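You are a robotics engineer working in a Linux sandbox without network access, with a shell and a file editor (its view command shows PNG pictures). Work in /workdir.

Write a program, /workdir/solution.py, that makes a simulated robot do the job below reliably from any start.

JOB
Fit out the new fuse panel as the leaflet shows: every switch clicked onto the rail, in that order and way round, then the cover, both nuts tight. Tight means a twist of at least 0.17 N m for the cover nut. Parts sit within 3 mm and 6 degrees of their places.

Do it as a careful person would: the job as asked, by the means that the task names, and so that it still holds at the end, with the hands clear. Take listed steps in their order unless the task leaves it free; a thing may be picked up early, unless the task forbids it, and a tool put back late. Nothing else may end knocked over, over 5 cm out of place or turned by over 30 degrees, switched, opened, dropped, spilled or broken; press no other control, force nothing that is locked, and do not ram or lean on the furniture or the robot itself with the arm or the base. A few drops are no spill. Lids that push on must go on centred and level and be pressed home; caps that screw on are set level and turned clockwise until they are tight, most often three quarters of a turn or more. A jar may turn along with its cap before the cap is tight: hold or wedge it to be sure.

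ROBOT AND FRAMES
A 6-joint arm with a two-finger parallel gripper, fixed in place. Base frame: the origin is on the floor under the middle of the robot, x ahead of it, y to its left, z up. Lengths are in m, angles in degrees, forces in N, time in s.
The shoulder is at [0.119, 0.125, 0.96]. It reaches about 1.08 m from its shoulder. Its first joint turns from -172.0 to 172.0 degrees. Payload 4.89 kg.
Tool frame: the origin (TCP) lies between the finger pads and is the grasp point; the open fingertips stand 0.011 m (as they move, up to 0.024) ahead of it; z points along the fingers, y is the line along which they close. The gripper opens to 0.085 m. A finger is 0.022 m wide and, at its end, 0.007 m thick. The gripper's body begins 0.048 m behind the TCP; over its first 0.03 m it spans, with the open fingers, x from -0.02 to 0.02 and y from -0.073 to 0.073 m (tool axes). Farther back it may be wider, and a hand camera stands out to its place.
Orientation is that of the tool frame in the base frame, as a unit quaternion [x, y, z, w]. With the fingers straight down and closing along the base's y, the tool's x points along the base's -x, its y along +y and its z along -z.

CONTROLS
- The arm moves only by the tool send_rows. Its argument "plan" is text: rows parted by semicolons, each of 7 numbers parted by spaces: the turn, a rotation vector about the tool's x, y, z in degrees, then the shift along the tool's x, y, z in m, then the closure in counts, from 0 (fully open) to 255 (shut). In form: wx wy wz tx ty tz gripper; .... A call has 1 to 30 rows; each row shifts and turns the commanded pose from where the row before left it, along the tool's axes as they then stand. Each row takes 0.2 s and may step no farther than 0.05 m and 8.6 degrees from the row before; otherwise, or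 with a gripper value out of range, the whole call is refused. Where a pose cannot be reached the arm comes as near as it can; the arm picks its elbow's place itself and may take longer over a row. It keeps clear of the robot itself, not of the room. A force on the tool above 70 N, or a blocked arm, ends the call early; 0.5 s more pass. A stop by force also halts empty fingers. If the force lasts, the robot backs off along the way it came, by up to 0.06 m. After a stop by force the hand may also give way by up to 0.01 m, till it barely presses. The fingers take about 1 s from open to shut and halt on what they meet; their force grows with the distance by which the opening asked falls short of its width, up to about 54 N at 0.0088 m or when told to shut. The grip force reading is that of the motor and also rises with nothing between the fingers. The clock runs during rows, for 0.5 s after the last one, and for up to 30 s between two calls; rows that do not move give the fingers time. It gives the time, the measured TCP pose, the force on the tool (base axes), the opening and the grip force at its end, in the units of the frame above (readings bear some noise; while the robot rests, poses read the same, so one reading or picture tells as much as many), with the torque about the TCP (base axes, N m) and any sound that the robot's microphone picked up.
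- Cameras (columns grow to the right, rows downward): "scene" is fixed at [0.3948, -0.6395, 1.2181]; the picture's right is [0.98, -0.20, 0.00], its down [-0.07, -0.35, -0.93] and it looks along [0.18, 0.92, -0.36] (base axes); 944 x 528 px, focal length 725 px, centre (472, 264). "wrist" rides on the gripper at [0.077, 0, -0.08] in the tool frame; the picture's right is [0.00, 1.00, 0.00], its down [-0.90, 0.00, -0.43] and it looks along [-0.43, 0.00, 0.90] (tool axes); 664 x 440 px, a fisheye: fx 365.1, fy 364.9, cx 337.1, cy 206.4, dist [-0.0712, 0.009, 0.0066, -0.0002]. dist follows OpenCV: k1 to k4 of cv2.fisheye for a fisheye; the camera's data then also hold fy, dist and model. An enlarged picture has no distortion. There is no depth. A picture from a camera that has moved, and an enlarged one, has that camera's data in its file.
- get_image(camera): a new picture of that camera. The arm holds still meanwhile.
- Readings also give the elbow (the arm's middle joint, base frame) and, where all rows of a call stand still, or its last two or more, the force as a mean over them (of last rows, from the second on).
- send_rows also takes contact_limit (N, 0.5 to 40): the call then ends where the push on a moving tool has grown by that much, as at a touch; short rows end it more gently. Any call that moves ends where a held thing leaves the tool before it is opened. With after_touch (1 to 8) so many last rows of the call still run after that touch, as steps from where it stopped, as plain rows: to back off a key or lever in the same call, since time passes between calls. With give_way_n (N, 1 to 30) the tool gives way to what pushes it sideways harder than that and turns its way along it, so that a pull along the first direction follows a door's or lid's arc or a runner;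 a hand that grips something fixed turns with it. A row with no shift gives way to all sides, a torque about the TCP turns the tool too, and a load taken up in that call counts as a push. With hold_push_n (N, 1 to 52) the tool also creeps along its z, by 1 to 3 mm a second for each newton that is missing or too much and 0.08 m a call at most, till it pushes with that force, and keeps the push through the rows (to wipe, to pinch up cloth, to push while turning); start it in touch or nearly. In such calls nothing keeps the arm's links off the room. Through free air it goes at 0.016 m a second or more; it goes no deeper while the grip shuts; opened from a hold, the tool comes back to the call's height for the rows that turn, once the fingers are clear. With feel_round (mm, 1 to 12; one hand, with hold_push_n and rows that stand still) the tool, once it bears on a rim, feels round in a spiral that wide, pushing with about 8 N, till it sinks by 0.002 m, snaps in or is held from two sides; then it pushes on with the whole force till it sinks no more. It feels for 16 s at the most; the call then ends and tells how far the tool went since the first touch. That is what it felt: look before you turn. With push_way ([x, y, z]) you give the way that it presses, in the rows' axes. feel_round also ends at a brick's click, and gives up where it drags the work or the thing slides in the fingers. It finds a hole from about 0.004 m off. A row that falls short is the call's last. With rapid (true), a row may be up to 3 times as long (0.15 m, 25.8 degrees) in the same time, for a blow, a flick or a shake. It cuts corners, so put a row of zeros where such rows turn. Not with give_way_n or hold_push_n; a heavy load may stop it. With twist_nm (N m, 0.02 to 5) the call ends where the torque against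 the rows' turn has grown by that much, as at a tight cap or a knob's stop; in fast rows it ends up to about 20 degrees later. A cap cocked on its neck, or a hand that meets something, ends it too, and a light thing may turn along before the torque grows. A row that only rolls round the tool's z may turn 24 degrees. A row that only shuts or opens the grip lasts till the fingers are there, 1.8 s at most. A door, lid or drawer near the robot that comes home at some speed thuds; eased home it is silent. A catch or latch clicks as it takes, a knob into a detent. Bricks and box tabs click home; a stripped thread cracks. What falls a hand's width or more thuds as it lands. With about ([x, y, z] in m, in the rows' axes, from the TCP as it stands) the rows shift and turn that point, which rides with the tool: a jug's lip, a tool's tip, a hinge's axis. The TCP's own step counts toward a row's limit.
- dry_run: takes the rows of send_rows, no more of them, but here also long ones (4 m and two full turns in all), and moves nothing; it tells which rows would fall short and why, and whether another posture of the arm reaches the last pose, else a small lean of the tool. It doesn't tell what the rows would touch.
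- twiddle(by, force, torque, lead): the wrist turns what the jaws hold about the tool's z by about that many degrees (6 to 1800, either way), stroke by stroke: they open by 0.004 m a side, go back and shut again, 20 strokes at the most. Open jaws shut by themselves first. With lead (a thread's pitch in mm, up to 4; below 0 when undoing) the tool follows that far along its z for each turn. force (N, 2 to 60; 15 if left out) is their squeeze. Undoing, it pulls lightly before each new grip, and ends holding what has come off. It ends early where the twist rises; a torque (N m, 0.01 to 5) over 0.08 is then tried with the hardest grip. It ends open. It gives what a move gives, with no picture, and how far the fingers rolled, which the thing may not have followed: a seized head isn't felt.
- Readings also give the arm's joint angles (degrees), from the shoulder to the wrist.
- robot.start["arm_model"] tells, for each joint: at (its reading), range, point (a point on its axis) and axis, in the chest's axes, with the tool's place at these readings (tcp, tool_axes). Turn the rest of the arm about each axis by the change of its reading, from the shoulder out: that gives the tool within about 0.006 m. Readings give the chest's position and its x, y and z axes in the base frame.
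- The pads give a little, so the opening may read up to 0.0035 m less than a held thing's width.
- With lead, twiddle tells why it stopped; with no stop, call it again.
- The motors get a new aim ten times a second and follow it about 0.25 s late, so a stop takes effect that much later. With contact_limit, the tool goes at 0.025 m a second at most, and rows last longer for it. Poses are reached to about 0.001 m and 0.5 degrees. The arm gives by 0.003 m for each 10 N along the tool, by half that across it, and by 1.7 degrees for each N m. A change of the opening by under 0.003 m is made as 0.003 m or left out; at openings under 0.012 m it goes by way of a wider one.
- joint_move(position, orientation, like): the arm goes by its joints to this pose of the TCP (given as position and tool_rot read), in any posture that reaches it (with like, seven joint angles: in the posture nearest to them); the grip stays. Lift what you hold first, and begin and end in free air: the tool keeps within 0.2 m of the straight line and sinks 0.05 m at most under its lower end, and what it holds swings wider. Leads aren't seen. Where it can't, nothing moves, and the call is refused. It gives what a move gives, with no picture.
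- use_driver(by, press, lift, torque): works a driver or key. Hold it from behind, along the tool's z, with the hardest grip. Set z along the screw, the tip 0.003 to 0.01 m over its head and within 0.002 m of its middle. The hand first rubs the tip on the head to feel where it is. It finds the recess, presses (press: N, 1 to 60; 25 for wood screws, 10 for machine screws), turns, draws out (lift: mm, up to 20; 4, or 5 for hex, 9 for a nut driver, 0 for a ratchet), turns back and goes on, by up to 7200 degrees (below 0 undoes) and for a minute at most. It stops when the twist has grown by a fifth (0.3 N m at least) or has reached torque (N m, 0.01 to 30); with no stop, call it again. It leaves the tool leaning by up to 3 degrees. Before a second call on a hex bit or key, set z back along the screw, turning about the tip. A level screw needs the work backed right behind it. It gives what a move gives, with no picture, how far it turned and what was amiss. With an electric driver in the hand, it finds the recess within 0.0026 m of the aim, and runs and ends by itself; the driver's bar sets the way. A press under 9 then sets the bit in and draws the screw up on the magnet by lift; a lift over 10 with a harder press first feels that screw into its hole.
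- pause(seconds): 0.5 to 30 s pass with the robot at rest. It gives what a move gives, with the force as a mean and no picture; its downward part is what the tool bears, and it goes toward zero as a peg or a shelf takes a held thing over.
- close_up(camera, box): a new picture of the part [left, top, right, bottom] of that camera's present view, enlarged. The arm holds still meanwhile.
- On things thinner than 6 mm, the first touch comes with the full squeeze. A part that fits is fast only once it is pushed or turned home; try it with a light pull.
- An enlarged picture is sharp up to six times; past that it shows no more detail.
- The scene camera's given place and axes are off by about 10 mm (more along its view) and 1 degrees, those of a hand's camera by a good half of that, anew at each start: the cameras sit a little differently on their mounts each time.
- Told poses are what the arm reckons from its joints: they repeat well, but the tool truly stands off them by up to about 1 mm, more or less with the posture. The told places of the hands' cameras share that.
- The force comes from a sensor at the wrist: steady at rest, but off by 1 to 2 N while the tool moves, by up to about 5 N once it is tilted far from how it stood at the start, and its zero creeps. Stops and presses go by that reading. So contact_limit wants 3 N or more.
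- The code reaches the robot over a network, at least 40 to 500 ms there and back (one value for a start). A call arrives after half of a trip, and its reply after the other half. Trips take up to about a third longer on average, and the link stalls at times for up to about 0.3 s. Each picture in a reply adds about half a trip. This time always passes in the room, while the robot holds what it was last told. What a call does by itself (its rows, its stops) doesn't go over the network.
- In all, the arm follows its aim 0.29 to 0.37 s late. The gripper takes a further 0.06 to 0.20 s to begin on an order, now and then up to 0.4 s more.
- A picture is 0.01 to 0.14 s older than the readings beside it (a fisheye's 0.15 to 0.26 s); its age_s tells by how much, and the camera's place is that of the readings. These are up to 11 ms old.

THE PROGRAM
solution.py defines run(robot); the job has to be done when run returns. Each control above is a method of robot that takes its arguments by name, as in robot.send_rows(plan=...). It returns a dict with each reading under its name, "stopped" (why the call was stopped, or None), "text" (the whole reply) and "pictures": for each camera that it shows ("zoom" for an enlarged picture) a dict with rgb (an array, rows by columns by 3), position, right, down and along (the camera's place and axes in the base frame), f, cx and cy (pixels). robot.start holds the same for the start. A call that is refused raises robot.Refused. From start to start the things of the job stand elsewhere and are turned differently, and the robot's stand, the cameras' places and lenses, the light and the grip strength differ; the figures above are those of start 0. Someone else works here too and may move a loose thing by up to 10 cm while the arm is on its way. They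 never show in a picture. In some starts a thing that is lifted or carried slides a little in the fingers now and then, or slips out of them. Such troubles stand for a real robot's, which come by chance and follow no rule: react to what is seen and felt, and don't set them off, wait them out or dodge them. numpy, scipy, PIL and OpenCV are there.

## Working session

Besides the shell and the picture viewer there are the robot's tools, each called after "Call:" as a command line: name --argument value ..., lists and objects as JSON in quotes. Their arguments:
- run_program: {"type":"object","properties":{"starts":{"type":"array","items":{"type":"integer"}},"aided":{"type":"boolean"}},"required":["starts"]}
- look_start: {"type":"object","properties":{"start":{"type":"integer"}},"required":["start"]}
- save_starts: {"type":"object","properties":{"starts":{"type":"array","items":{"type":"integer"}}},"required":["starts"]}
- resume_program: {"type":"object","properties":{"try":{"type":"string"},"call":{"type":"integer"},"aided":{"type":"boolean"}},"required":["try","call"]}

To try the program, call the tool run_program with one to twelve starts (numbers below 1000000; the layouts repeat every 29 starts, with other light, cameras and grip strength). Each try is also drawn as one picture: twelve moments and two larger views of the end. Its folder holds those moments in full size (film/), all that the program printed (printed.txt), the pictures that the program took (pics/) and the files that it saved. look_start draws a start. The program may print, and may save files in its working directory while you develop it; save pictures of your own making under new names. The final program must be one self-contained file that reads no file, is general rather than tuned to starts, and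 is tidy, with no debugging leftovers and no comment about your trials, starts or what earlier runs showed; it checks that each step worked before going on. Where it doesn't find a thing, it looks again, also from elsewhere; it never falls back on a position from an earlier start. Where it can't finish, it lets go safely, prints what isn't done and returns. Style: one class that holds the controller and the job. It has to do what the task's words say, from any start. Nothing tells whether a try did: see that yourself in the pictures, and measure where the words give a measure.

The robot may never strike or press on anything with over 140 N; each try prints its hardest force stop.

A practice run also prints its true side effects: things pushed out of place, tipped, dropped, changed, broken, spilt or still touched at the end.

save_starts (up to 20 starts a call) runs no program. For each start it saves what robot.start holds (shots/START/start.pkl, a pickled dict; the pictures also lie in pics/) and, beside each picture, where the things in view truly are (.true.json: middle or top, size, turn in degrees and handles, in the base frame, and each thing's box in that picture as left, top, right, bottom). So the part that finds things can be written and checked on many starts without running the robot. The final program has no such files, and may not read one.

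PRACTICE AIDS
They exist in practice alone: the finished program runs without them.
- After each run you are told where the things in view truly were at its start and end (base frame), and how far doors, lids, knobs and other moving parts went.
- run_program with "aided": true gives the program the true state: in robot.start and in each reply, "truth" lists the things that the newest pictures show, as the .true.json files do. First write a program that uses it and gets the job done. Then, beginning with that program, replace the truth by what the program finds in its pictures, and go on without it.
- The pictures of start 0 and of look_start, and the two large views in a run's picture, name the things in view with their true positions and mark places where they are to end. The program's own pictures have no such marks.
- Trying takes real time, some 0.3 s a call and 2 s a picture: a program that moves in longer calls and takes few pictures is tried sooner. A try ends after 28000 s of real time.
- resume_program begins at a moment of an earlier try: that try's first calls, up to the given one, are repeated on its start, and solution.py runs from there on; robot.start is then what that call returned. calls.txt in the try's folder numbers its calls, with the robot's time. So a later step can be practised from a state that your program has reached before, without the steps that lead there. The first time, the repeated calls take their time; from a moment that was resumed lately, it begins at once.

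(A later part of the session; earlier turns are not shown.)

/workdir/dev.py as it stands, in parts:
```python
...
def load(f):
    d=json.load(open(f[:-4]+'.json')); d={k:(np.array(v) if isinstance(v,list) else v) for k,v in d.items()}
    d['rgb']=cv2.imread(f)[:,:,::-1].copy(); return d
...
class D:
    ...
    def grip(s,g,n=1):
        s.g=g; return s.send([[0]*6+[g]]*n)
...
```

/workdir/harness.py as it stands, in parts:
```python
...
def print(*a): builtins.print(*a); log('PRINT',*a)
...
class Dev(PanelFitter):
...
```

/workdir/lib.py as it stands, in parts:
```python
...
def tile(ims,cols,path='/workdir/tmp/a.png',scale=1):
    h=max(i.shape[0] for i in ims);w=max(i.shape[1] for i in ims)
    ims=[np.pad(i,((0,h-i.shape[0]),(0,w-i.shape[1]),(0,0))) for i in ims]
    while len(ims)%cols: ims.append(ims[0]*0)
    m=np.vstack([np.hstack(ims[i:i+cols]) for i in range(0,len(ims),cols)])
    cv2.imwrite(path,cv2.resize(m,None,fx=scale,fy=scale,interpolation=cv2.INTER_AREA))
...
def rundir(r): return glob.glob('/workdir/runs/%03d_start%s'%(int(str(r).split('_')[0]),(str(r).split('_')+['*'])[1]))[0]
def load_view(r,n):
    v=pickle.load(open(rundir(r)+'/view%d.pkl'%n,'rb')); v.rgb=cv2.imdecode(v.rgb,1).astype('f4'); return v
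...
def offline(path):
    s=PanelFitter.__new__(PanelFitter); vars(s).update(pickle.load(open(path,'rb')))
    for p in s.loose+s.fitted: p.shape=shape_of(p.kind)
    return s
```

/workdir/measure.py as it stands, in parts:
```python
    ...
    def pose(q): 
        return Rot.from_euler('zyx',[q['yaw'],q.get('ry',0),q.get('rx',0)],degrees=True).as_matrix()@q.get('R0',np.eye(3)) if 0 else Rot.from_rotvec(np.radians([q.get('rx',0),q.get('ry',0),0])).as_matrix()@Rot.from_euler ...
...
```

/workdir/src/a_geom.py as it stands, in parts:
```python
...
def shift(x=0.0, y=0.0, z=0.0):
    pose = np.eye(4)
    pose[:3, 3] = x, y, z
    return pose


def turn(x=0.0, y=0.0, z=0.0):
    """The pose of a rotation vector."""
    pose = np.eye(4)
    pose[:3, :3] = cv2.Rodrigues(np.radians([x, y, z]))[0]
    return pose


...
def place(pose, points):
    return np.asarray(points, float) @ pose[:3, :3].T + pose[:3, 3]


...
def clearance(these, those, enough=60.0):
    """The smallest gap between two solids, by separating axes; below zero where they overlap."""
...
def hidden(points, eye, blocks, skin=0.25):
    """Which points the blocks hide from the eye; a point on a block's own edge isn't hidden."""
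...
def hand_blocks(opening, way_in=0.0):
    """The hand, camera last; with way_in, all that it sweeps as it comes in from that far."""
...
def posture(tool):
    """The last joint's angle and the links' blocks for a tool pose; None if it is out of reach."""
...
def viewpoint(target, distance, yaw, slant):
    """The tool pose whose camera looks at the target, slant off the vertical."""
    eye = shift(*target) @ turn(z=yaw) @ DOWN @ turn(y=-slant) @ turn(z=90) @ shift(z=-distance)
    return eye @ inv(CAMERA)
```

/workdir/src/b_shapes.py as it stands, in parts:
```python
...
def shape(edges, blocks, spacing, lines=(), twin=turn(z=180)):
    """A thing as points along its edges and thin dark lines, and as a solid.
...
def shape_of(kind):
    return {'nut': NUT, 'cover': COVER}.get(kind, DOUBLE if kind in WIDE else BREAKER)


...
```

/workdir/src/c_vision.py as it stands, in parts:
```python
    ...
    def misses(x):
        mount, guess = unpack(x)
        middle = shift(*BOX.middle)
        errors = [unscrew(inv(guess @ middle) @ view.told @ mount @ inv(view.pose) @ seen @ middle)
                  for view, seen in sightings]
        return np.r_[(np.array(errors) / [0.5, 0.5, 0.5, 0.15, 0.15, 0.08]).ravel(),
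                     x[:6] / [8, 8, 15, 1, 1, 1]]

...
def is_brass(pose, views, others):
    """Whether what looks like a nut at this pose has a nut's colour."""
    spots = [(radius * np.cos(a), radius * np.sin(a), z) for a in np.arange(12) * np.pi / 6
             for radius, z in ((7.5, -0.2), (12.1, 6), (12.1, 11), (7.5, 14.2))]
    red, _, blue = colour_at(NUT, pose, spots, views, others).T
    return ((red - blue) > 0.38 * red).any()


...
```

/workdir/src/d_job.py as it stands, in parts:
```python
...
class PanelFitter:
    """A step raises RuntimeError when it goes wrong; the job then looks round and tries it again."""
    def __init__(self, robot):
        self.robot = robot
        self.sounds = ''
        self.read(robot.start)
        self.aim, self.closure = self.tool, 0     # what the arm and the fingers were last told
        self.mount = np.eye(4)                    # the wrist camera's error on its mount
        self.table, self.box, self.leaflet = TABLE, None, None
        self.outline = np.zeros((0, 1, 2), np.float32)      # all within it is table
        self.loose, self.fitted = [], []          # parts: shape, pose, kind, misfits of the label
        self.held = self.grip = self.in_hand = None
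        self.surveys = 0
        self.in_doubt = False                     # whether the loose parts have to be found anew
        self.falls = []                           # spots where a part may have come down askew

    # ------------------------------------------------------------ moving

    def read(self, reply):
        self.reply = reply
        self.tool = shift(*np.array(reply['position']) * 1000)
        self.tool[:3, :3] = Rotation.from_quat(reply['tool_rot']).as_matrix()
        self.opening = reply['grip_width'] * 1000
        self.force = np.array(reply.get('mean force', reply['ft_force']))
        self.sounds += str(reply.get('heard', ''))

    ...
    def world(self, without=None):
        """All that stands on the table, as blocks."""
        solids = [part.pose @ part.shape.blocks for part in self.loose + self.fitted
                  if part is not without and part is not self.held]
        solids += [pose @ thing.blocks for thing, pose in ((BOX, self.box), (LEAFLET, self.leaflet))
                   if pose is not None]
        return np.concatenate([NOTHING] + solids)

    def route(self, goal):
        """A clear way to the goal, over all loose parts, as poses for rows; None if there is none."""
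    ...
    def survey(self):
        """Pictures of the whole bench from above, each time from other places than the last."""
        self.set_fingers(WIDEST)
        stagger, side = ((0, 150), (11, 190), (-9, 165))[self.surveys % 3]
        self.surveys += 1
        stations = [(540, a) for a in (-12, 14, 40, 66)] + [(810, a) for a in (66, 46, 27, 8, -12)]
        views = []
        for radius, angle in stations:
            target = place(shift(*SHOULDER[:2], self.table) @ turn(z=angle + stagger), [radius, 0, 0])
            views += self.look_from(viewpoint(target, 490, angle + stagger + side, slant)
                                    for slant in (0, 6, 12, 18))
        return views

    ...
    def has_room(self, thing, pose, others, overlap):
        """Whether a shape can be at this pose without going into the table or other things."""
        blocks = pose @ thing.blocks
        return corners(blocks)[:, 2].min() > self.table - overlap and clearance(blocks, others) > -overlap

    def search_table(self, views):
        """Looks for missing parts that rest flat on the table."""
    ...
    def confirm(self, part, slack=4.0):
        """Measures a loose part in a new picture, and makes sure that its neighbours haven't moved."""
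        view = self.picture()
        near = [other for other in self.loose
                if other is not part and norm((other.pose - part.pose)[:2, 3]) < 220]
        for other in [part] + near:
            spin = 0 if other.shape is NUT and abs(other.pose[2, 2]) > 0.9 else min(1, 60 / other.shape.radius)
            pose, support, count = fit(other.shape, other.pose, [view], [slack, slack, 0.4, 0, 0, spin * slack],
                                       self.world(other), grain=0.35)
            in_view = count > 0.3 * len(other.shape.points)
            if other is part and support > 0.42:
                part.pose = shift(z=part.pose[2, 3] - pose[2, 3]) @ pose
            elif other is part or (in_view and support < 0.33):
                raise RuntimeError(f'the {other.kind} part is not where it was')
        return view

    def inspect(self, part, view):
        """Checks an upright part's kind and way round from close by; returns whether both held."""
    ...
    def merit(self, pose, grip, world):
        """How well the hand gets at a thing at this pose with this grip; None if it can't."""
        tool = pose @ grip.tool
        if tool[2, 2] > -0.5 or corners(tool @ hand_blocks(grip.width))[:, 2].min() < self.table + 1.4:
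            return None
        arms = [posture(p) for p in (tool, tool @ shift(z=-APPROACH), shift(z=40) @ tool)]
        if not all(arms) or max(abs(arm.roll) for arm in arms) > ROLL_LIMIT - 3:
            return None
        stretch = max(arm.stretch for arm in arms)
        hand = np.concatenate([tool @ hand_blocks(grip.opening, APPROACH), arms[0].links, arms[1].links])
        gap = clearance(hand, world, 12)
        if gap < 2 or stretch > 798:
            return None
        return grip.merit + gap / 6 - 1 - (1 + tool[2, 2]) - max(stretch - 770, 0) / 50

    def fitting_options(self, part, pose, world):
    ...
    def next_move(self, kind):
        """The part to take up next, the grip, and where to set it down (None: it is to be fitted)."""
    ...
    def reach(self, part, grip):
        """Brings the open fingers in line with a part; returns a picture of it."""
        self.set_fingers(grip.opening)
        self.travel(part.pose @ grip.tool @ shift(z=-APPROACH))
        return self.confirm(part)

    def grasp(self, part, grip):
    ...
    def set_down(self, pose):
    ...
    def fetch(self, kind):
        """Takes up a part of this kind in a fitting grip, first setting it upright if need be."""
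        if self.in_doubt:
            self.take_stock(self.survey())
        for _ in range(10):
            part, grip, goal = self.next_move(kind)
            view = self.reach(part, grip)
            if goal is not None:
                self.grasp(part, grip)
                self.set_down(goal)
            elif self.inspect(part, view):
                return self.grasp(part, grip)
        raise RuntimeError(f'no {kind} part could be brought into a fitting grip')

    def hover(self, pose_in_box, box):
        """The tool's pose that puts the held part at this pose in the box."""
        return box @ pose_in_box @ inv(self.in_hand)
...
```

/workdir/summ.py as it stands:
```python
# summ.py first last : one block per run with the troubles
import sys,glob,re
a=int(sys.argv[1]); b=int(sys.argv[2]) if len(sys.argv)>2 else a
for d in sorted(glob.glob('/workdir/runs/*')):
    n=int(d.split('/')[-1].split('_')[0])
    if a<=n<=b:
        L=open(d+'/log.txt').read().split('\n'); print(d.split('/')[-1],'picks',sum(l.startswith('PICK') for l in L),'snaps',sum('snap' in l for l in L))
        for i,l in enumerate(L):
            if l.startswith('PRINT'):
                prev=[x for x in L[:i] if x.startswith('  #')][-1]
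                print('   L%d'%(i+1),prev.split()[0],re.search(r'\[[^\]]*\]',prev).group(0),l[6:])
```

View /workdir/tmp/b.png

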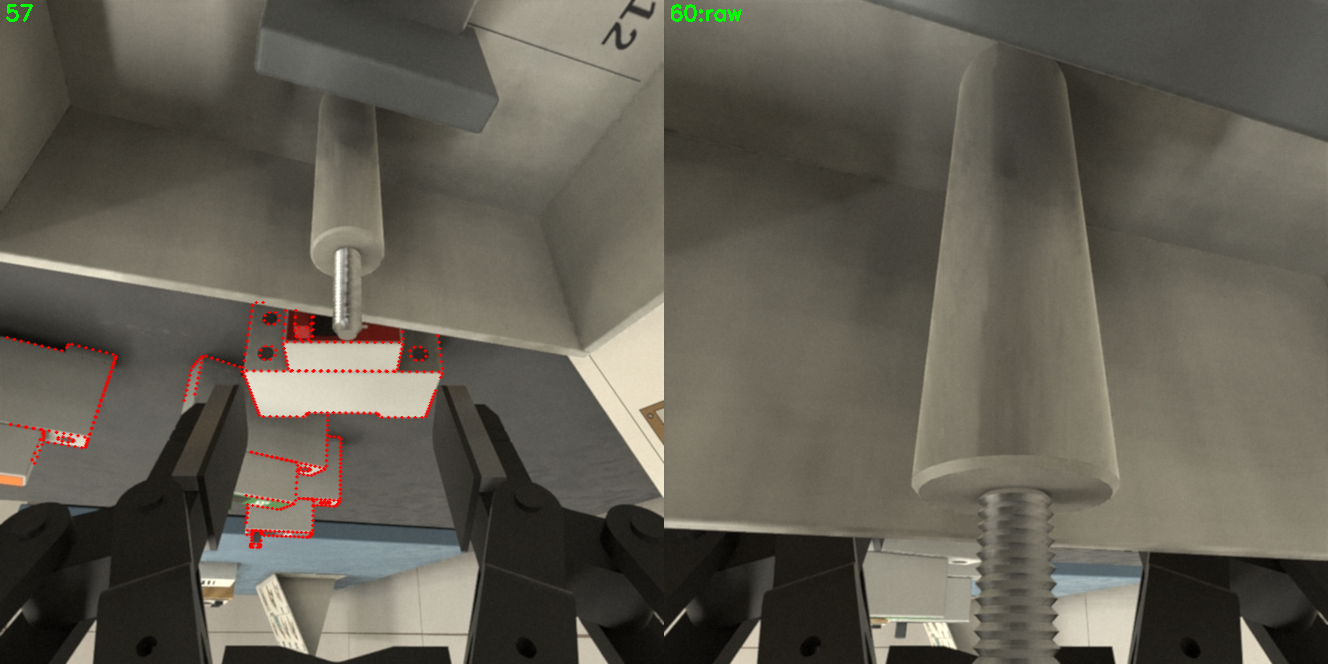

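View /workdir/tmp/a.png

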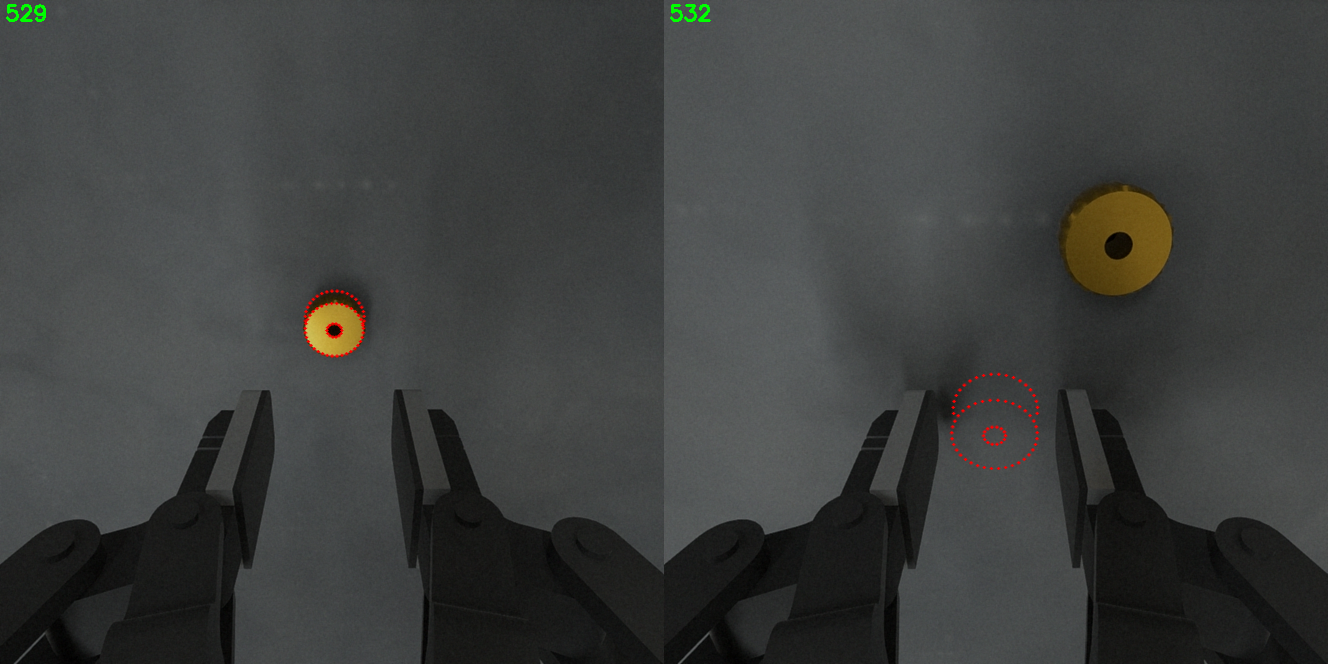

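```bash
cd /workdir && sed -i "s/startswith('PICK')/startswith('GRASP')/" summ.py && cat > tmp/t1.py <<'EOF'
exec(open('/workdir/lib.py').read())
s=offline(rundir('29_6')+'/state_recover_534.pkl')
s.aim=s.tool=shift(z=40)@s.aim; s.opening=85.3
print(posture(s.aim).roll,posture(s.aim).stretch)
w=s.world(); load=hand_blocks(85)
for dz in range(0,200,15):
    p=shift(z=dz)@s.aim; a=posture(p)
    print(dz,round(clearance(p@load,w,20),1),round(clearance(a.links,w,20),1),[(q.kind,round(clearance(p@load,q.pose@q.shape.blocks,30),1)) for q in s.loose])
for radius,angle in [(540, a) for a in (-12, 14, 40, 66)]:
    target = place(shift(*SHOULDER[:2], s.table) @ turn(z=angle -9), [radius, 0, 0])
    g=viewpoint(target, 490, angle -9 +165, 0); print(posture(g) and posture(g).roll, s.route(g) is not None)
EOF
python3 tmp/t1.py; sed -n '530,540p' runs/029_start6/calls.txt | cut -c1-150
```

```text
41.27909793032658 619.163919364809
0 20 20 [('nut', 30)]
15 20 20 [('nut', 30)]
30 20 20 [('nut', 30)]
45 20 20 [('nut', 30)]
60 20 20 [('nut', 30)]
75 20 20 [('nut', 30)]
90 20 20 [('nut', 30)]
105 20 20 [('nut', 30)]
120 20 20 [('nut', 30)]
135 20 20 [('nut', 30)]
150 20 20 [('nut', 30)]
165 20 20 [('nut', 30)]
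180 20 20 [('nut', 30)]
195 20 20 [('nut', 30)]
None False
None False
None False
None False
530 1173.4 s send_rows
531 1175.9 s send_rows
532 1176.4 s close_up
533 1178.4 s send_rows
534 1180.7 s send_rows
535 1182.9 s send_rows
536 1185.2 s send_rows
537 1186.8 s send_rows
538 1191.5 s send_rows
539 1192.0 s close_up
540 1195.4 s send_rows
```

```bash
cd /workdir && python3 - <<'EOF'
p='/workdir/src/d_job.py'; s=open(p).read()
def rep(a,b):
    global s
    assert s.count(a)==1,a
    s=s.replace(a,b)
rep("((0, 150), (11, 190), (-9, 165))","((0, 150), (11, 190), (-9, 135))")
rep('''        return grip.merit + gap / 6 - 1 - (1 + tool[2, 2]) - max(stretch - 770, 0) / 50
''','''        between = place(tool, [(x, y, 18) for x in (0, 15) for y in (-10, 10)])
        blind = hidden(between, (tool @ CAMERA)[:3, 3], world).mean()
        failures = sum(norm((tool - miss)[:3] * [60, 60, 60, 1]) < 25 for miss in self.misses)
        return (grip.merit + gap / 6 - 1 - (1 + tool[2, 2]) - max(stretch - 770, 0) / 50
                - 2 * blind - failures)
''')
rep('''        self.falls = []                           # spots where a part may have come down askew
''','''        self.falls = []                           # spots where a part may have come down askew
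        self.misses = []                          # tool poses of grips that went wrong
''')
rep('''            part, grip, goal = self.next_move(kind)
            view = self.reach(part, grip)
            if goal is not None:
                self.grasp(part, grip)
                self.set_down(goal)
            elif self.inspect(part, view):
                return self.grasp(part, grip)
''','''            part, grip, goal = self.next_move(kind)
            self.misses.append(part.pose @ grip.tool)         # stays there if this goes wrong
            view = self.reach(part, grip)
            if goal is not None or self.inspect(part, view):
                self.grasp(part, grip)
            if goal is not None:
                self.set_down(goal)
            self.misses.pop()
            if self.held:
                return
''')
rep('''            in_view = count > 0.3 * len(other.shape.points)
            if other is part and support > 0.42:
                part.pose = shift(z=part.pose[2, 3] - pose[2, 3]) @ pose
            elif other is part or (in_view and support < 0.33):
                raise RuntimeError(f'the {other.kind} part is not where it was')
''','''            share, least = (0.1, 0.42) if other is part else (0.3, 0.33)
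            if count > share * len(other.shape.points):
                if support < least:
                    raise RuntimeError(f'the {other.kind} part is not where it was')
                if other is part:
                    part.pose = shift(z=part.pose[2, 3] - pose[2, 3]) @ pose
''')
open(p,'w').write(s)
EOF
python3 - <<'EOF'
exec(open('/workdir/lib.py').read())
print([len(t.points) for t in (BREAKER,DOUBLE,NUT,COVER)])
EOF
cat > solution.py <<'EOF'
exec(open('/workdir/harness.py').read())
def run(robot):
    d=Dev(robot)
    d.drops={'switch 1 (red)':'box','switch 3 (grey)':'box','switch 6 (blue)':'box','switch 9 (yellow)':'box','the cover':'any','starting the left nut':'box'}
    d.run()
EOF
```

```text
[370, 482, 124, 502]
```

Call:
run_program --starts '[8,10,11]'

```text
start 8: the program ran to its end; ended at 1675 s after 736 calls; force stops 0; side effects: none; picture: runs/030_start8/film.png
truly, at the start (base frame, m): fuse panel cover middle [0.507, 0.119, 0.749], turned -46.0 degrees; main switch middle [0.84, 0.076, 0.758], turned -4.0 degrees; earth trip switch middle [0.404, 0.59, 0.758], turned -8.0 degrees; grey breaker middle [0.444, 0.4, 0.779], turned -63.0 degrees; grey breaker middle [0.958, -0.041, 0.779], turned -42.0 degrees; blue breaker middle [0.64, -0.078, 0.779], turned -46.0 degrees; blue breaker middle [0.482, 0.501, 0.779], turned -13.0 degrees; orange breaker middle [0.78, -0.078, 0.779], turned -61.0 degrees; green breaker middle [0.33, 0.244, 0.779], turned -45.0 degrees; yellow breaker middle [0.33, 0.341, 0.779], turned -39.0 degrees; green breaker middle [0.876, 0.001, 0.779], turned -66.0 degrees; cover nut middle [0.541, 0.404, 0.747], turned -127.0 degrees; cover nut middle [0.832, -0.129, 0.747], turned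 -156.0 degrees
truly, at the end (base frame, m): fuse panel cover middle [0.507, 0.119, 0.749], turned -46.0 degrees; main switch middle [0.586, 0.291, 0.796], turned -45.0 degrees; earth trip switch middle [0.612, 0.265, 0.796], turned -46.0 degrees; grey breaker middle [0.637, 0.215, 0.799], turned -39.0 degrees; grey breaker middle [0.631, 0.246, 0.796], turned -46.0 degrees; blue breaker middle [0.64, -0.078, 0.779], turned -46.0 degrees; blue breaker middle [0.482, 0.501, 0.779], turned -13.0 degrees; orange breaker middle [0.78, -0.078, 0.779], turned -61.0 degrees; green breaker middle [0.33, 0.244, 0.779], turned -45.0 degrees; yellow breaker middle [0.33, 0.341, 0.779], turned -39.0 degrees; green breaker middle [0.876, 0.001, 0.779], turned -66.0 degrees; cover nut middle [0.541, 0.404, 0.747], turned -127.0 degrees; cover nut middle [0.832, -0.129, 0.747], turned -156.0 degrees
switch 1 (red): the red part slipped out of the fingers
switch 3 (grey): the grey part slipped out of the fingers
switch 3 (grey): the grey part has shifted in the fingers
switch 3 (grey): the switch met something on its way into the box
switch 3 (grey): the switch met something on its way into the box
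switch 4 (grey): the grey part is not where it was
switch 4 (grey): the grey part is not where it was
switch 4 (grey): no grey part is in sight and within reach
switch 4 (grey): no grey part is in sight and within reach
switch 4 (grey): the grey part is not where it was
switch 4 (grey): there is no clear way for the arm
switch 4 (grey): no grey part is in sight and within reach
switch 4 (grey): the grey part is not where it was
withdrawing: the arm fell short
withdrawing: the arm fell short
withdrawing: the arm fell short
withdrawing: the arm fell short
withdrawing: the arm fell short
withdrawing: the arm fell short
withdrawing: the arm fell short
withdrawing: the arm fell short
Not done: switch 4 (grey), switch 5 (blue), switch 6 (blue), switch 7 (orange), switch 8 (green), switch 9 (yellow), switch 10 (green), the cover, starting the left nut, tightening the left nut, starting the right nut, tightening the right nut

start 10: the program ran to its end; ended at 2595 s after 1023 calls; force stops 0; side effects: none; picture: runs/030_start10/film.png
truly, at the start (base frame, m): fuse panel cover middle [0.534, 0.21, 0.749], turned -46.0 degrees; main switch middle [0.661, 0.011, 0.758], turned 138.0 degrees; earth trip switch middle [0.499, 0.61, 0.758], turned 124.0 degrees; grey breaker middle [0.37, 0.51, 0.779], turned -35.0 degrees; grey breaker middle [0.898, 0.127, 0.779], turned -62.0 degrees; blue breaker middle [0.765, 0.152, 0.779], turned -65.0 degrees; blue breaker middle [0.385, 0.638, 0.779], turned -65.0 degrees; orange breaker middle [0.78, 0.063, 0.779], turned -35.0 degrees; green breaker middle [0.387, 0.404, 0.779], turned -46.0 degrees; yellow breaker middle [0.267, 0.452, 0.779], turned -76.0 degrees; green breaker middle [0.846, 0.147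, 0.779], turned -36.0 degrees; cover nut middle [0.459, 0.489, 0.747], turned 97.0 degrees; cover nut middle [0.856, 0.027, 0.747], turned -54.0 degrees
truly, at the end (base frame, m): fuse panel cover middle [0.532, 0.208, 0.749], turned -47.0 degrees; main switch middle [0.61, 0.16, 0.791], turned -36.0 degrees; earth trip switch middle [0.499, 0.61, 0.758], turned 124.0 degrees; grey breaker middle [0.37, 0.51, 0.779], turned -35.0 degrees; grey breaker middle [0.898, 0.127, 0.779], turned -62.0 degrees; blue breaker middle [0.765, 0.152, 0.779], turned -65.0 degrees; blue breaker middle [0.385, 0.638, 0.779], turned -65.0 degrees; orange breaker middle [0.78, 0.063, 0.779], turned -35.0 degrees; green breaker middle [0.387, 0.404, 0.779], turned -46.0 degrees; yellow breaker middle [0.267, 0.452, 0.779], turned -76.0 degrees; green breaker middle [0.846, 0.147, 0.779], turned -36.0 degrees; cover nut middle [0.459, 0.489, 0.747], turned 97.0 degrees; cover nut middle [0.856, 0.027, 0.747], turned -54.0 degrees; fuse panel leaflet middle [0.871, 0.469, 0.873], turned -58.0 degrees
switch 1 (red): the red part slipped out of the fingers
switch 1 (red): no red part is in sight and within reach
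switch 1 (red): no red part is in sight and within reach
switch 1 (red): no red part is in sight and within reach
switch 1 (red): no red part is in sight and within reach
switch 1 (red): no red part is in sight and within reach
switch 1 (red): no red part is in sight and within reach
switch 1 (red): no red part is in sight and within reach
Not done: switch 1 (red), switch 2 (black), switch 3 (grey), switch 4 (grey), switch 5 (blue), switch 6 (blue), switch 7 (orange), switch 8 (green), switch 9 (yellow), switch 10 (green), the cover, starting the left nut, tightening the left nut, starting the right nut, tightening the right nut

start 11: the program ran to its end; ended at 1437 s after 534 calls; force stops 0; side effects: none; picture: runs/030_start11/film.png
truly, at the start (base frame, m): fuse panel cover middle [0.514, 0.253, 0.749], turned -44.0 degrees; main switch middle [0.985, 0.05, 0.758], turned 95.0 degrees; earth trip switch middle [0.353, 0.677, 0.758], turned -43.0 degrees; grey breaker middle [0.31, 0.445, 0.779], turned -70.0 degrees; grey breaker middle [0.918, 0.122, 0.779], turned -21.0 degrees; blue breaker middle [0.681, 0.072, 0.779], turned -35.0 degrees; blue breaker middle [0.416, 0.551, 0.779], turned -56.0 degrees; orange breaker middle [0.821, 0.201, 0.779], turned -31.0 degrees; green breaker middle [0.358, 0.392, 0.779], turned -44.0 degrees; yellow breaker middle [0.327, 0.547, 0.779], turned -50.0 degrees; green breaker middle [0.832, 0.123, 0.779], turned -35.0 degrees; cover nut middle [0.278, 0.577, 0.747], turned 59.0 degrees; cover nut middle [0.738, 0.132, 0.747], turned 12.0 degrees
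truly, at the end (base frame, m): fuse panel cover middle [0.514, 0.253, 0.749], turned -44.0 degrees; main switch middle [0.832, 0.34, 0.766], turned -135.0 degrees; earth trip switch middle [0.353, 0.677, 0.758], turned -43.0 degrees; grey breaker middle [0.31, 0.445, 0.779], turned -70.0 degrees; grey breaker middle [0.918, 0.122, 0.779], turned -21.0 degrees; blue breaker middle [0.681, 0.072, 0.779], turned -35.0 degrees; blue breaker middle [0.416, 0.551, 0.779], turned -56.0 degrees; orange breaker middle [0.821, 0.201, 0.779], turned -31.0 degrees; green breaker middle [0.358, 0.392, 0.779], turned -44.0 degrees; yellow breaker middle [0.327, 0.547, 0.779], turned -50.0 degrees; green breaker middle [0.832, 0.123, 0.779], turned -35.0 degrees; cover nut middle [0.278, 0.577, 0.747], turned 59.0 degrees; cover nut middle [0.738, 0.132, 0.747], turned 12.0 degrees; fuse panel leaflet middle [0.777, 0.605, 0.873], turned -53.0 degrees
switch 1 (red): the red part slipped out of the fingers
switch 1 (red): no red part is in sight and within reach
switch 1 (red): no red part is in sight and within reach
switch 1 (red): no red part is in sight and within reach
switch 1 (red): no red part is in sight and within reach
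switch 1 (red): no red part is in sight and within reach
switch 1 (red): no red part is in sight and within reach
switch 1 (red): no red part is in sight and within reach
Not done: switch 1 (red), switch 2 (black), switch 3 (grey), switch 4 (grey), switch 5 (blue), switch 6 (blue), switch 7 (orange), switch 8 (green), switch 9 (yellow), switch 10 (green), the cover, starting the left nut, tightening the left nut, starting the right nut, tightening the right nut
```

```bash
cd /workdir && for s in 10 11 8; do echo == $s; grep -n "INJECT\|PRINT\|STOCK\|ABOUT\|plan \|adopt.*\[(" runs/030_start$s/log.txt | sed 's/mount.*missing/missing/' | awk '{ if (length($0)>200) print substr($0,1,60) " ..."; else print }' | head -$([ $s = 8 ] && echo 70 || echo 22); done
cat > ab.py <<'EOF'
# ab.py run callno [k...] : tiles the close views of a look_about
import sys
exec(open('/workdir/lib.py').read())
r=sys.argv[1]; ns,st,spot=pickle.load(open(rundir(r)+'/about%s.pkl'%sys.argv[2],'rb'))
ks=[int(k) for k in sys.argv[3:]] or range(len(ns))
tile([load_view(r,ns[k]).rgb[:,:,::-1].astype('u1') for k in ks],4 if len(ks)>4 else len(ks),scale=.55 if len(ks)>3 else .8)
EOF
```

```text
== 10
4:   adopt 1s [('cover', [30.0, -194.0, -0.0])]
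5:   adopt 15s [('nut', [-221.0, -49.0, -0.0]), ('black', [- ...
7:STOCK 18.8s missing []
10:   plan 1.9s width 45 grip [  20.17    0.     71.01   -0.   -130.     -0.  ] goal [ 275.   -245.      0.      0.      0.    -15.04]
64:INJECT switch 1 (red) [ 58. -98. 172.]
65:PRINT switch 1 (red): the red part slipped out of the fingers
70:   adopt 1s [('cover', [29.0, -196.0, -0.0])]
71:   adopt 12s [('nut', [386.0, -95.0, -0.0]), ('nut', [-22 ...
74:ABOUT #100 7 [-15. -49. 173.]
85:ABOUT #154 7 [-90.   0.   0.]
88:ABOUT #170 7 [90.  0.  0.]
91:ABOUT #186 7 [-120.  160.    0.]
94:ABOUT #200 6 [120. 160.   0.]
96:STOCK 343.3s missing ['red']
97:PRINT switch 1 (red): no red part is in sight and within reach
101:   adopt 1s [('cover', [29.0, -196.0, -0.0])]
102:   adopt 15s [('nut', [386.0, -95.0, -0.0]), ('nut', [-2 ...
105:ABOUT #237 7 [-15. -49. 173.]
116:ABOUT #291 7 [-90.   0.   0.]
119:ABOUT #307 7 [90.  0.  0.]
122:ABOUT #323 7 [-120.  160.    0.]
125:ABOUT #337 6 [120. 160.   0.]
== 11
4:   adopt 1s [('cover', [-16.0, -177.0, 0.0])]
5:   adopt 16s [('nut', [-412.0, -116.0, 0.0]), ('nut', [228 ...
7:STOCK 20.6s missing []
10:   plan 3.2s width 47 grip [ 17.49 -35.    23.5   69.28 -69.28 -69.28] goal [312.19  95.04  17.93 -11.76 -89.44 -11.76]
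49:   plan 0.6s width 45 grip [  20.17    0.     71.01 -163.14   -0.     76.07] goal [ 240.    105.      0.     -0.     -0.   -104.99]
109:INJECT switch 1 (red) [153.  76. 169.]
110:PRINT switch 1 (red): the red part slipped out of the fingers
115:   adopt 1s [('cover', [-16.0, -177.0, -0.0])]
116:   adopt 12s [('nut', [228.0, -105.0, 0.0]), ('nut', [-4 ...
119:ABOUT #118 7 [109.  62. 171.]
120:   adopt 15s [('red', [180.0, 130.0, 22.0], [-0.99, 0.12, 0.09])]
121:STOCK 66.5s missing []
123:   plan 0.4s NONE
125:   plan 0.4s NONE
126:PRINT switch 1 (red): no red part is in sight and within reach
130:   adopt 1s [('cover', [-16.0, -178.0, -0.0])]
131:   adopt 11s [('nut', [-412.0, -116.0, 0.0]), ('nut', [2 ...
134:ABOUT #154 7 [109.  62. 171.]
145:ABOUT #209 7 [-90.   0.   0.]
148:ABOUT #225 7 [90.  0.  0.]
151:ABOUT #241 7 [-120.  160.    0.]
154:ABOUT #253 5 [120. 160.   0.]
== 8
4:   adopt 1s [('cover', [-26.0, -177.0, -0.0])]
5:   adopt 14s [('nut', [380.0, -122.0, 0.0]), ('red', [211. ...
7:STOCK 19.1s missing []
10:   plan 2.5s width 45 grip [  23.57    0.     59.   -103.24   -0.    147.45] goal [277.19  25.06  17.93 -11.75 -89.44 -11.75]
47:   plan 0.6s width 45 grip [  20.62    0.     69.9  -155.88   -0.     90.  ] goal [240.    70.     0.     0.     0.   165.03]
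102:INJECT switch 1 (red) [ 30.  26. 186.]
103:PRINT switch 1 (red): the red part slipped out of the fingers
108:   adopt 1s [('cover', [-26.0, -177.0, -0.0])]
109:   adopt 11s [('nut', [-204.0, 49.0, -0.0]), ('black', [ ...
112:ABOUT #120 7 [  0.  19. 186.]
113:   adopt 16s [('red', [30.0, 41.0, 15.0], [0.01, 0.0, 1.0])]
114:STOCK 66.8s missing []
162:   plan 2.1s width 45 grip [  20.62    0.     69.9    -0.   -120.     -0.  ] goal [-432.05   83.57    0.     -0.     -0.   -134.97]
266:INJECT switch 3 (grey) [-20.  -0. 175.]
267:PRINT switch 3 (grey): the grey part slipped out of the fingers
272:   adopt 1s [('cover', [-26.0, -177.0, -0.0])]
273:   adopt 8s [('nut', [-203.0, 48.0, -0.0]), ('nut', [380 ...
274:   adopt 1s [('grey', [672.0, -239.0, 42.0])]
276:ABOUT #239 7 [  0.  19. 186.]
278:ABOUT #255 7 [-20.  -1. 175.]
279:STOCK 62.7s missing []
281:   plan 2.2s width 45 grip [ -3.09   0.    75.54   0.   170.     0.  ] goal [380.     0.     0.     0.     0.    15.03]
346:PRINT switch 3 (grey): the grey part has shifted in the fingers
350:   plan 0.2s width 45 grip [  3.75   0.42  81.06  -0.3  179.48  -0.3 ] goal [-75.   140.     0.     0.     0.   -14.97]
371:   adopt 1s [('cover', [-26.0, -177.0, -0.0])]
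372:   adopt 7s [('nut', [-203.0, 48.0, 0.0]), ('nut', [380. ...
376:   adopt 5s [('grey', [-484.0, -374.0, 0.0])]
378:STOCK 58.7s missing []
403:PRINT switch 3 (grey): the switch met something on its way into the box
407:   plan 0.2s width 45 grip [  4.45   0.78  71.51  -0.15 179.38  -0.25] goal [-75.   140.     0.     0.     0.   -14.97]
428:   adopt 1s [('cover', [-26.0, -177.0, -0.0])]
429:   adopt 8s [('nut', [-203.0, 48.0, 0.0]), ('nut', [380. ...
433:   adopt 6s [('grey', [-345.0, -334.0, 0.0])]
435:STOCK 46.1s missing []
460:PRINT switch 3 (grey): the switch met something on its way into the box
464:   plan 0.2s width 45 grip [   4.86    0.49   71.53   -0.04 -179.54   -0.15] goal [-75.   140.     0.     0.     0.   -14.97]
485:   adopt 1s [('cover', [-26.0, -177.0, -0.0])]
486:   adopt 8s [('nut', [-204.0, 49.0, -0.0]), ('nut', [380 ...
490:   adopt 5s [('grey', [-254.0, -301.0, 0.0])]
492:STOCK 50.1s missing []
540:   plan 1.0s width 17.66 grip [   0.     11.65   69.23  116.4  -116.4    20.53] goal [-390.   -210.      0.      0.      0.    -14.97]
546:PRINT switch 4 (grey): the grey part is not where it was
550:   adopt 1s [('cover', [-26.0, -177.0, -0.0])]
551:   adopt 7s [('nut', [380.0, -122.0, 0.0]), ('nut', [-20 ...
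555:   adopt 8s [('grey', [-484.0, -374.0, 0.0])]
557:STOCK 57.1s missing []
559:   plan 1.2s width 17.66 grip [   0.     10.39   70.38  122.05 -122.05   10.68] goal [-460.   -280.      0.      0.      0.     15.03]
565:PRINT switch 4 (grey): the grey part is not where it was
569:   adopt 1s [('cover', [-26.0, -177.0, -0.0])]
570:   adopt 8s [('nut', [-203.0, 49.0, -0.0]), ('nut', [380 ...
571:   adopt 1s [('grey', [672.0, -239.0, 42.0])]
572:STOCK 12.5s missing []
574:   plan 0.0s NONE
575:PRINT switch 4 (grey): no grey part is in sight and within reach
579:   adopt 1s [('cover', [-26.0, -177.0, -0.0])]
580:   adopt 11s [('nut', [380.0, -123.0, 0.0]), ('nut', [-2 ...
581:   adopt 1s [('grey', [665.0, -183.0, 42.0])]
582:STOCK 16.3s missing []
584:   plan 0.0s NONE
585:PRINT switch 4 (grey): no grey part is in sight and within reach
589:   adopt 1s [('cover', [-26.0, -177.0, -0.0])]
590:   adopt 7s [('nut', [380.0, -122.0, 0.0]), ('nut', [-20 ...
594:   adopt 6s [('grey', [-386.0, -329.0, 0.0])]
596:STOCK 51.3s missing []
598:   plan 0.9s width 17.66 grip [   0.     11.65   69.23  116.4  -116.4    20.53] goal [-425.   -245.      0.      0.      0.    -14.97]
604:PRINT switch 4 (grey): the grey part is not where it was
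608:   adopt 1s [('cover', [-26.0, -177.0, -0.0])]
609:   adopt 11s [('nut', [380.0, -122.0, 0.0]), ('nut', [-2 ...
613:   adopt 7s [('grey', [-484.0, -374.0, 0.0])]
615:STOCK 63.3s missing []
```

```bash
cd /workdir && python3 - <<'EOF'
exec(open('/workdir/lib.py').read())
ims=[]
for r,a,ks in (('30_10',100,(0,3,5)),('30_11',118,(0,3,5)),('30_8',255,(0,3,5))):
    ns,st,spot=pickle.load(open(rundir(r)+'/about%s.pkl'%a,'rb'))
    ims+=[load_view(r,ns[k]).rgb[:,:,::-1].astype('u1') for k in ks]
tile(ims,3,scale=.66)
EOF
```

```text
(no output)
```

View /workdir/tmp/a.png

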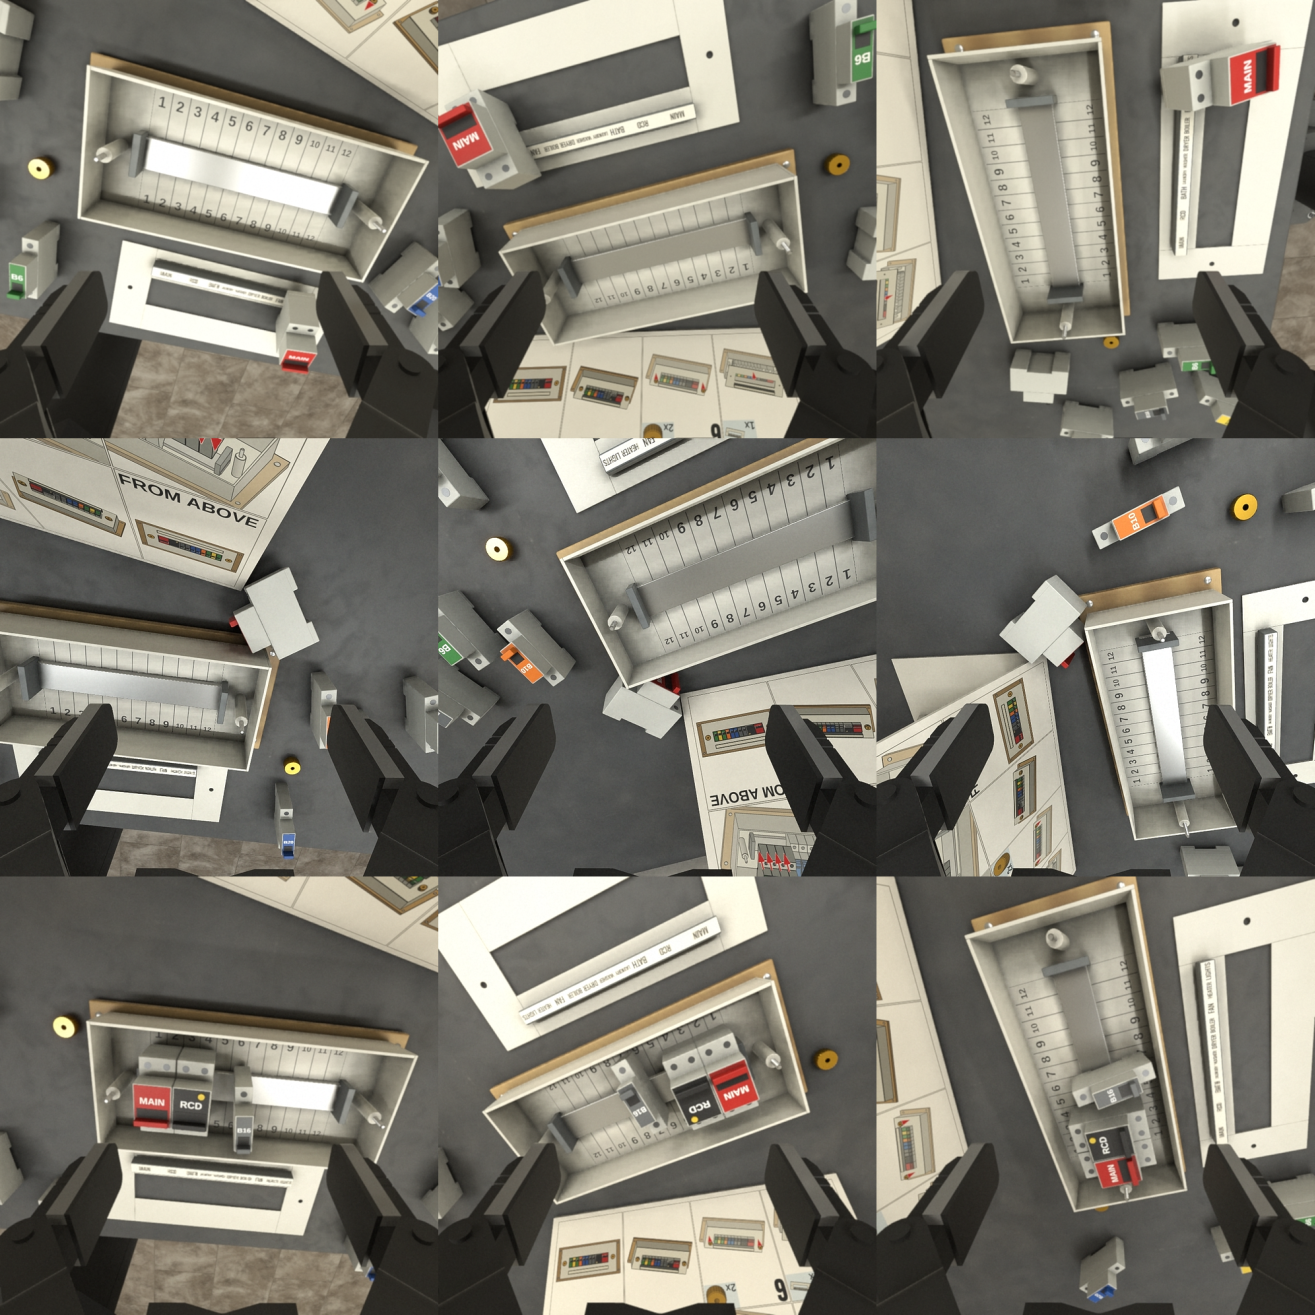

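```bash
cd /workdir && cat >> lib.py <<'EOF'
def from_state(st):
    s=PanelFitter.__new__(PanelFitter); vars(s).update(dict(misses=[],falls=[])); vars(s).update(st)
    for p in s.loose+s.fitted: p.shape=shape_of(p.kind)
    return s
def load_stock(r,k=1):
    views,st=pickle.load(open(rundir(r)+'/stock%d.pkl'%k,'rb'))
    s=from_state(st)
    if views and isinstance(views[0],int): views=[load_view(r,n) for n in views]
    for v in views: v.rgb=v.rgb.astype('f4'); v.pose=v.told@s.mount
    return s,views
def load_about(r,n):
    ns,st,spot=pickle.load(open(rundir(r)+'/about%s.pkl'%n,'rb'))
    return from_state(st),[load_view(r,n) for n in ns],spot
NM={id(BREAKER):'brk',id(DOUBLE):'dbl',id(NUT):'nut',id(COVER):'cov'}
EOF
cat > tmp/t_fp.py <<'EOF'
exec(open('/workdir/lib.py').read())
import sys
from multiprocessing import Pool
def job(a):
    r,k=a
    s,views=load_stock(r,k); s.loose=[]; out=[]
    def adopt(guesses,views):
        known=s.world()
        found=[(thing,*fit(thing,start,views,slack,known,grain=0.5)) for thing,pose,slack in guesses for start in (pose,pose@thing.twin)]
        for thing,pose,support,count in sorted(found,key=lambda h:-h[2]):
            others=s.world()
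            if support>0.4 and count>30 and s.has_room(thing,pose,others,2.5) and (thing is not NUT or is_brass(pose,views,others)):
                s.loose.append(SimpleNamespace(shape=thing,pose=pose,kind='x'))
                out.append((NM[id(thing)],pose,support,count))
    s.adopt=adopt; s.lacks=lambda t:True
    s.search_table(views)
    return r,k,s.box,out
cases=[('28_%d'%i,1) for i in (3,5,6,7,8,9)]+[('30_10',1),('30_11',1),('30_10',2),('30_10',3),('30_11',2),('30_8',2),('30_8',3),('30_8',4),('30_8',5),('30_8',6)]
with Pool(2) as P: res=P.map(job,cases)
pickle.dump(res,open('/workdir/tmp/fp.pkl','wb'))
for r,k,box,out in res:
    print(r,k,' '.join('%s:%.2f/%d%s'%(n,sup,c,'' if sup>.6 else str((inv(box)@p)[:3,3].round().astype(int).tolist()).replace(' ','')) for n,p,sup,c in sorted(out,key=lambda h:-h[2])[6:]))
EOF
OMP_NUM_THREADS=1 python3 tmp/t_fp.py; grep -n -B6 -m1 "PRINT withdrawing" runs/030_start8/log.txt | cut -c1-200
```

```text
28_3 1 brk:0.72/771 brk:0.72/247 brk:0.72/687 brk:0.71/1034 brk:0.71/770 brk:0.70/404 brk:0.70/852 brk:0.50/259[681,39,42]
28_5 1 brk:0.70/789 dbl:0.70/743 brk:0.70/562 brk:0.69/649 brk:0.68/612 brk:0.61/466
28_6 1 dbl:0.70/1188 brk:0.70/800 brk:0.70/836 brk:0.69/770 brk:0.68/728 brk:0.67/809 brk:0.67/410
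28_7 1 brk:0.69/435 brk:0.69/1061 brk:0.69/452 brk:0.68/866 brk:0.67/746 brk:0.66/977 brk:0.66/707 brk:0.45/251[-128,-332,41]
28_8 1 brk:0.67/859 brk:0.67/621 brk:0.65/259 brk:0.64/815 brk:0.63/568 brk:0.62/219 brk:0.62/513 brk:0.50/212[666,-189,41] brk:0.45/222[660,133,42]
28_9 1 brk:0.72/860 brk:0.72/540 brk:0.72/358 brk:0.72/444 brk:0.71/631 brk:0.70/790 cov:0.70/1312 brk:0.55/208[667,87,42] brk:0.48/264[-315,-300,42] brk:0.47/213[659,-206,42]
30_10 1 brk:0.68/307 brk:0.65/1211 brk:0.64/848 brk:0.64/1070 brk:0.64/785 brk:0.63/657 brk:0.59/375[-212,-161,0] brk:0.40/263[672,22,41]
30_11 1 brk:0.75/452 brk:0.73/340 brk:0.73/844 brk:0.72/382 brk:0.71/1003 brk:0.71/621 brk:0.69/641 brk:0.46/227[668,-235,42] brk:0.45/195[680,37,41]
30_10 2 brk:0.65/919 brk:0.64/771 brk:0.64/524 brk:0.64/849 brk:0.62/936 brk:0.61/891
30_10 3 brk:0.65/781 brk:0.65/931 brk:0.64/838 brk:0.63/527 brk:0.61/930 brk:0.60/889
30_11 2 brk:0.77/676 brk:0.76/822 brk:0.75/1014 brk:0.74/833 brk:0.73/875 brk:0.70/672
30_8 2 brk:0.68/630 brk:0.67/322 brk:0.66/946 brk:0.61/610 brk:0.61/627 brk:0.60/867 brk:0.40/212[-519,-274,41]
30_8 3 brk:0.64/704 brk:0.64/422 brk:0.63/378 brk:0.63/753 brk:0.51/223[672,-239,42]
30_8 4 brk:0.64/762 brk:0.63/910 brk:0.62/1068 brk:0.60/470 brk:0.42/212[653,-186,41] brk:0.41/288[-354,-271,41]
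30_8 5 brk:0.63/699 brk:0.63/381 brk:0.62/883 brk:0.62/742 brk:0.42/230[662,-239,42]
30_8 6 brk:0.66/946 brk:0.62/613 brk:0.62/855 brk:0.61/617
649-PRINT switch 4 (grey): the grey part is not where it was
650-STEP #727 freeing the hand
651-RECOVER #727
652-  #728 t1666 5  [-521.  -385.7  165.4] lag [ 0.1  1.  -0.2] [-0.13 -0.06 -0.14] F [-0.6 -1.2 -1. ] w54.2    
653-STEP #728 withdrawing
654-  #729 t1667 7  [-521.2 -385.8  228.3] lag [0. 0. 0.] [-0.  0. -0.] F [-0.7 -1.3 -1.5] w54.2   SHORT 
655:PRINT withdrawing: the arm fell short
```

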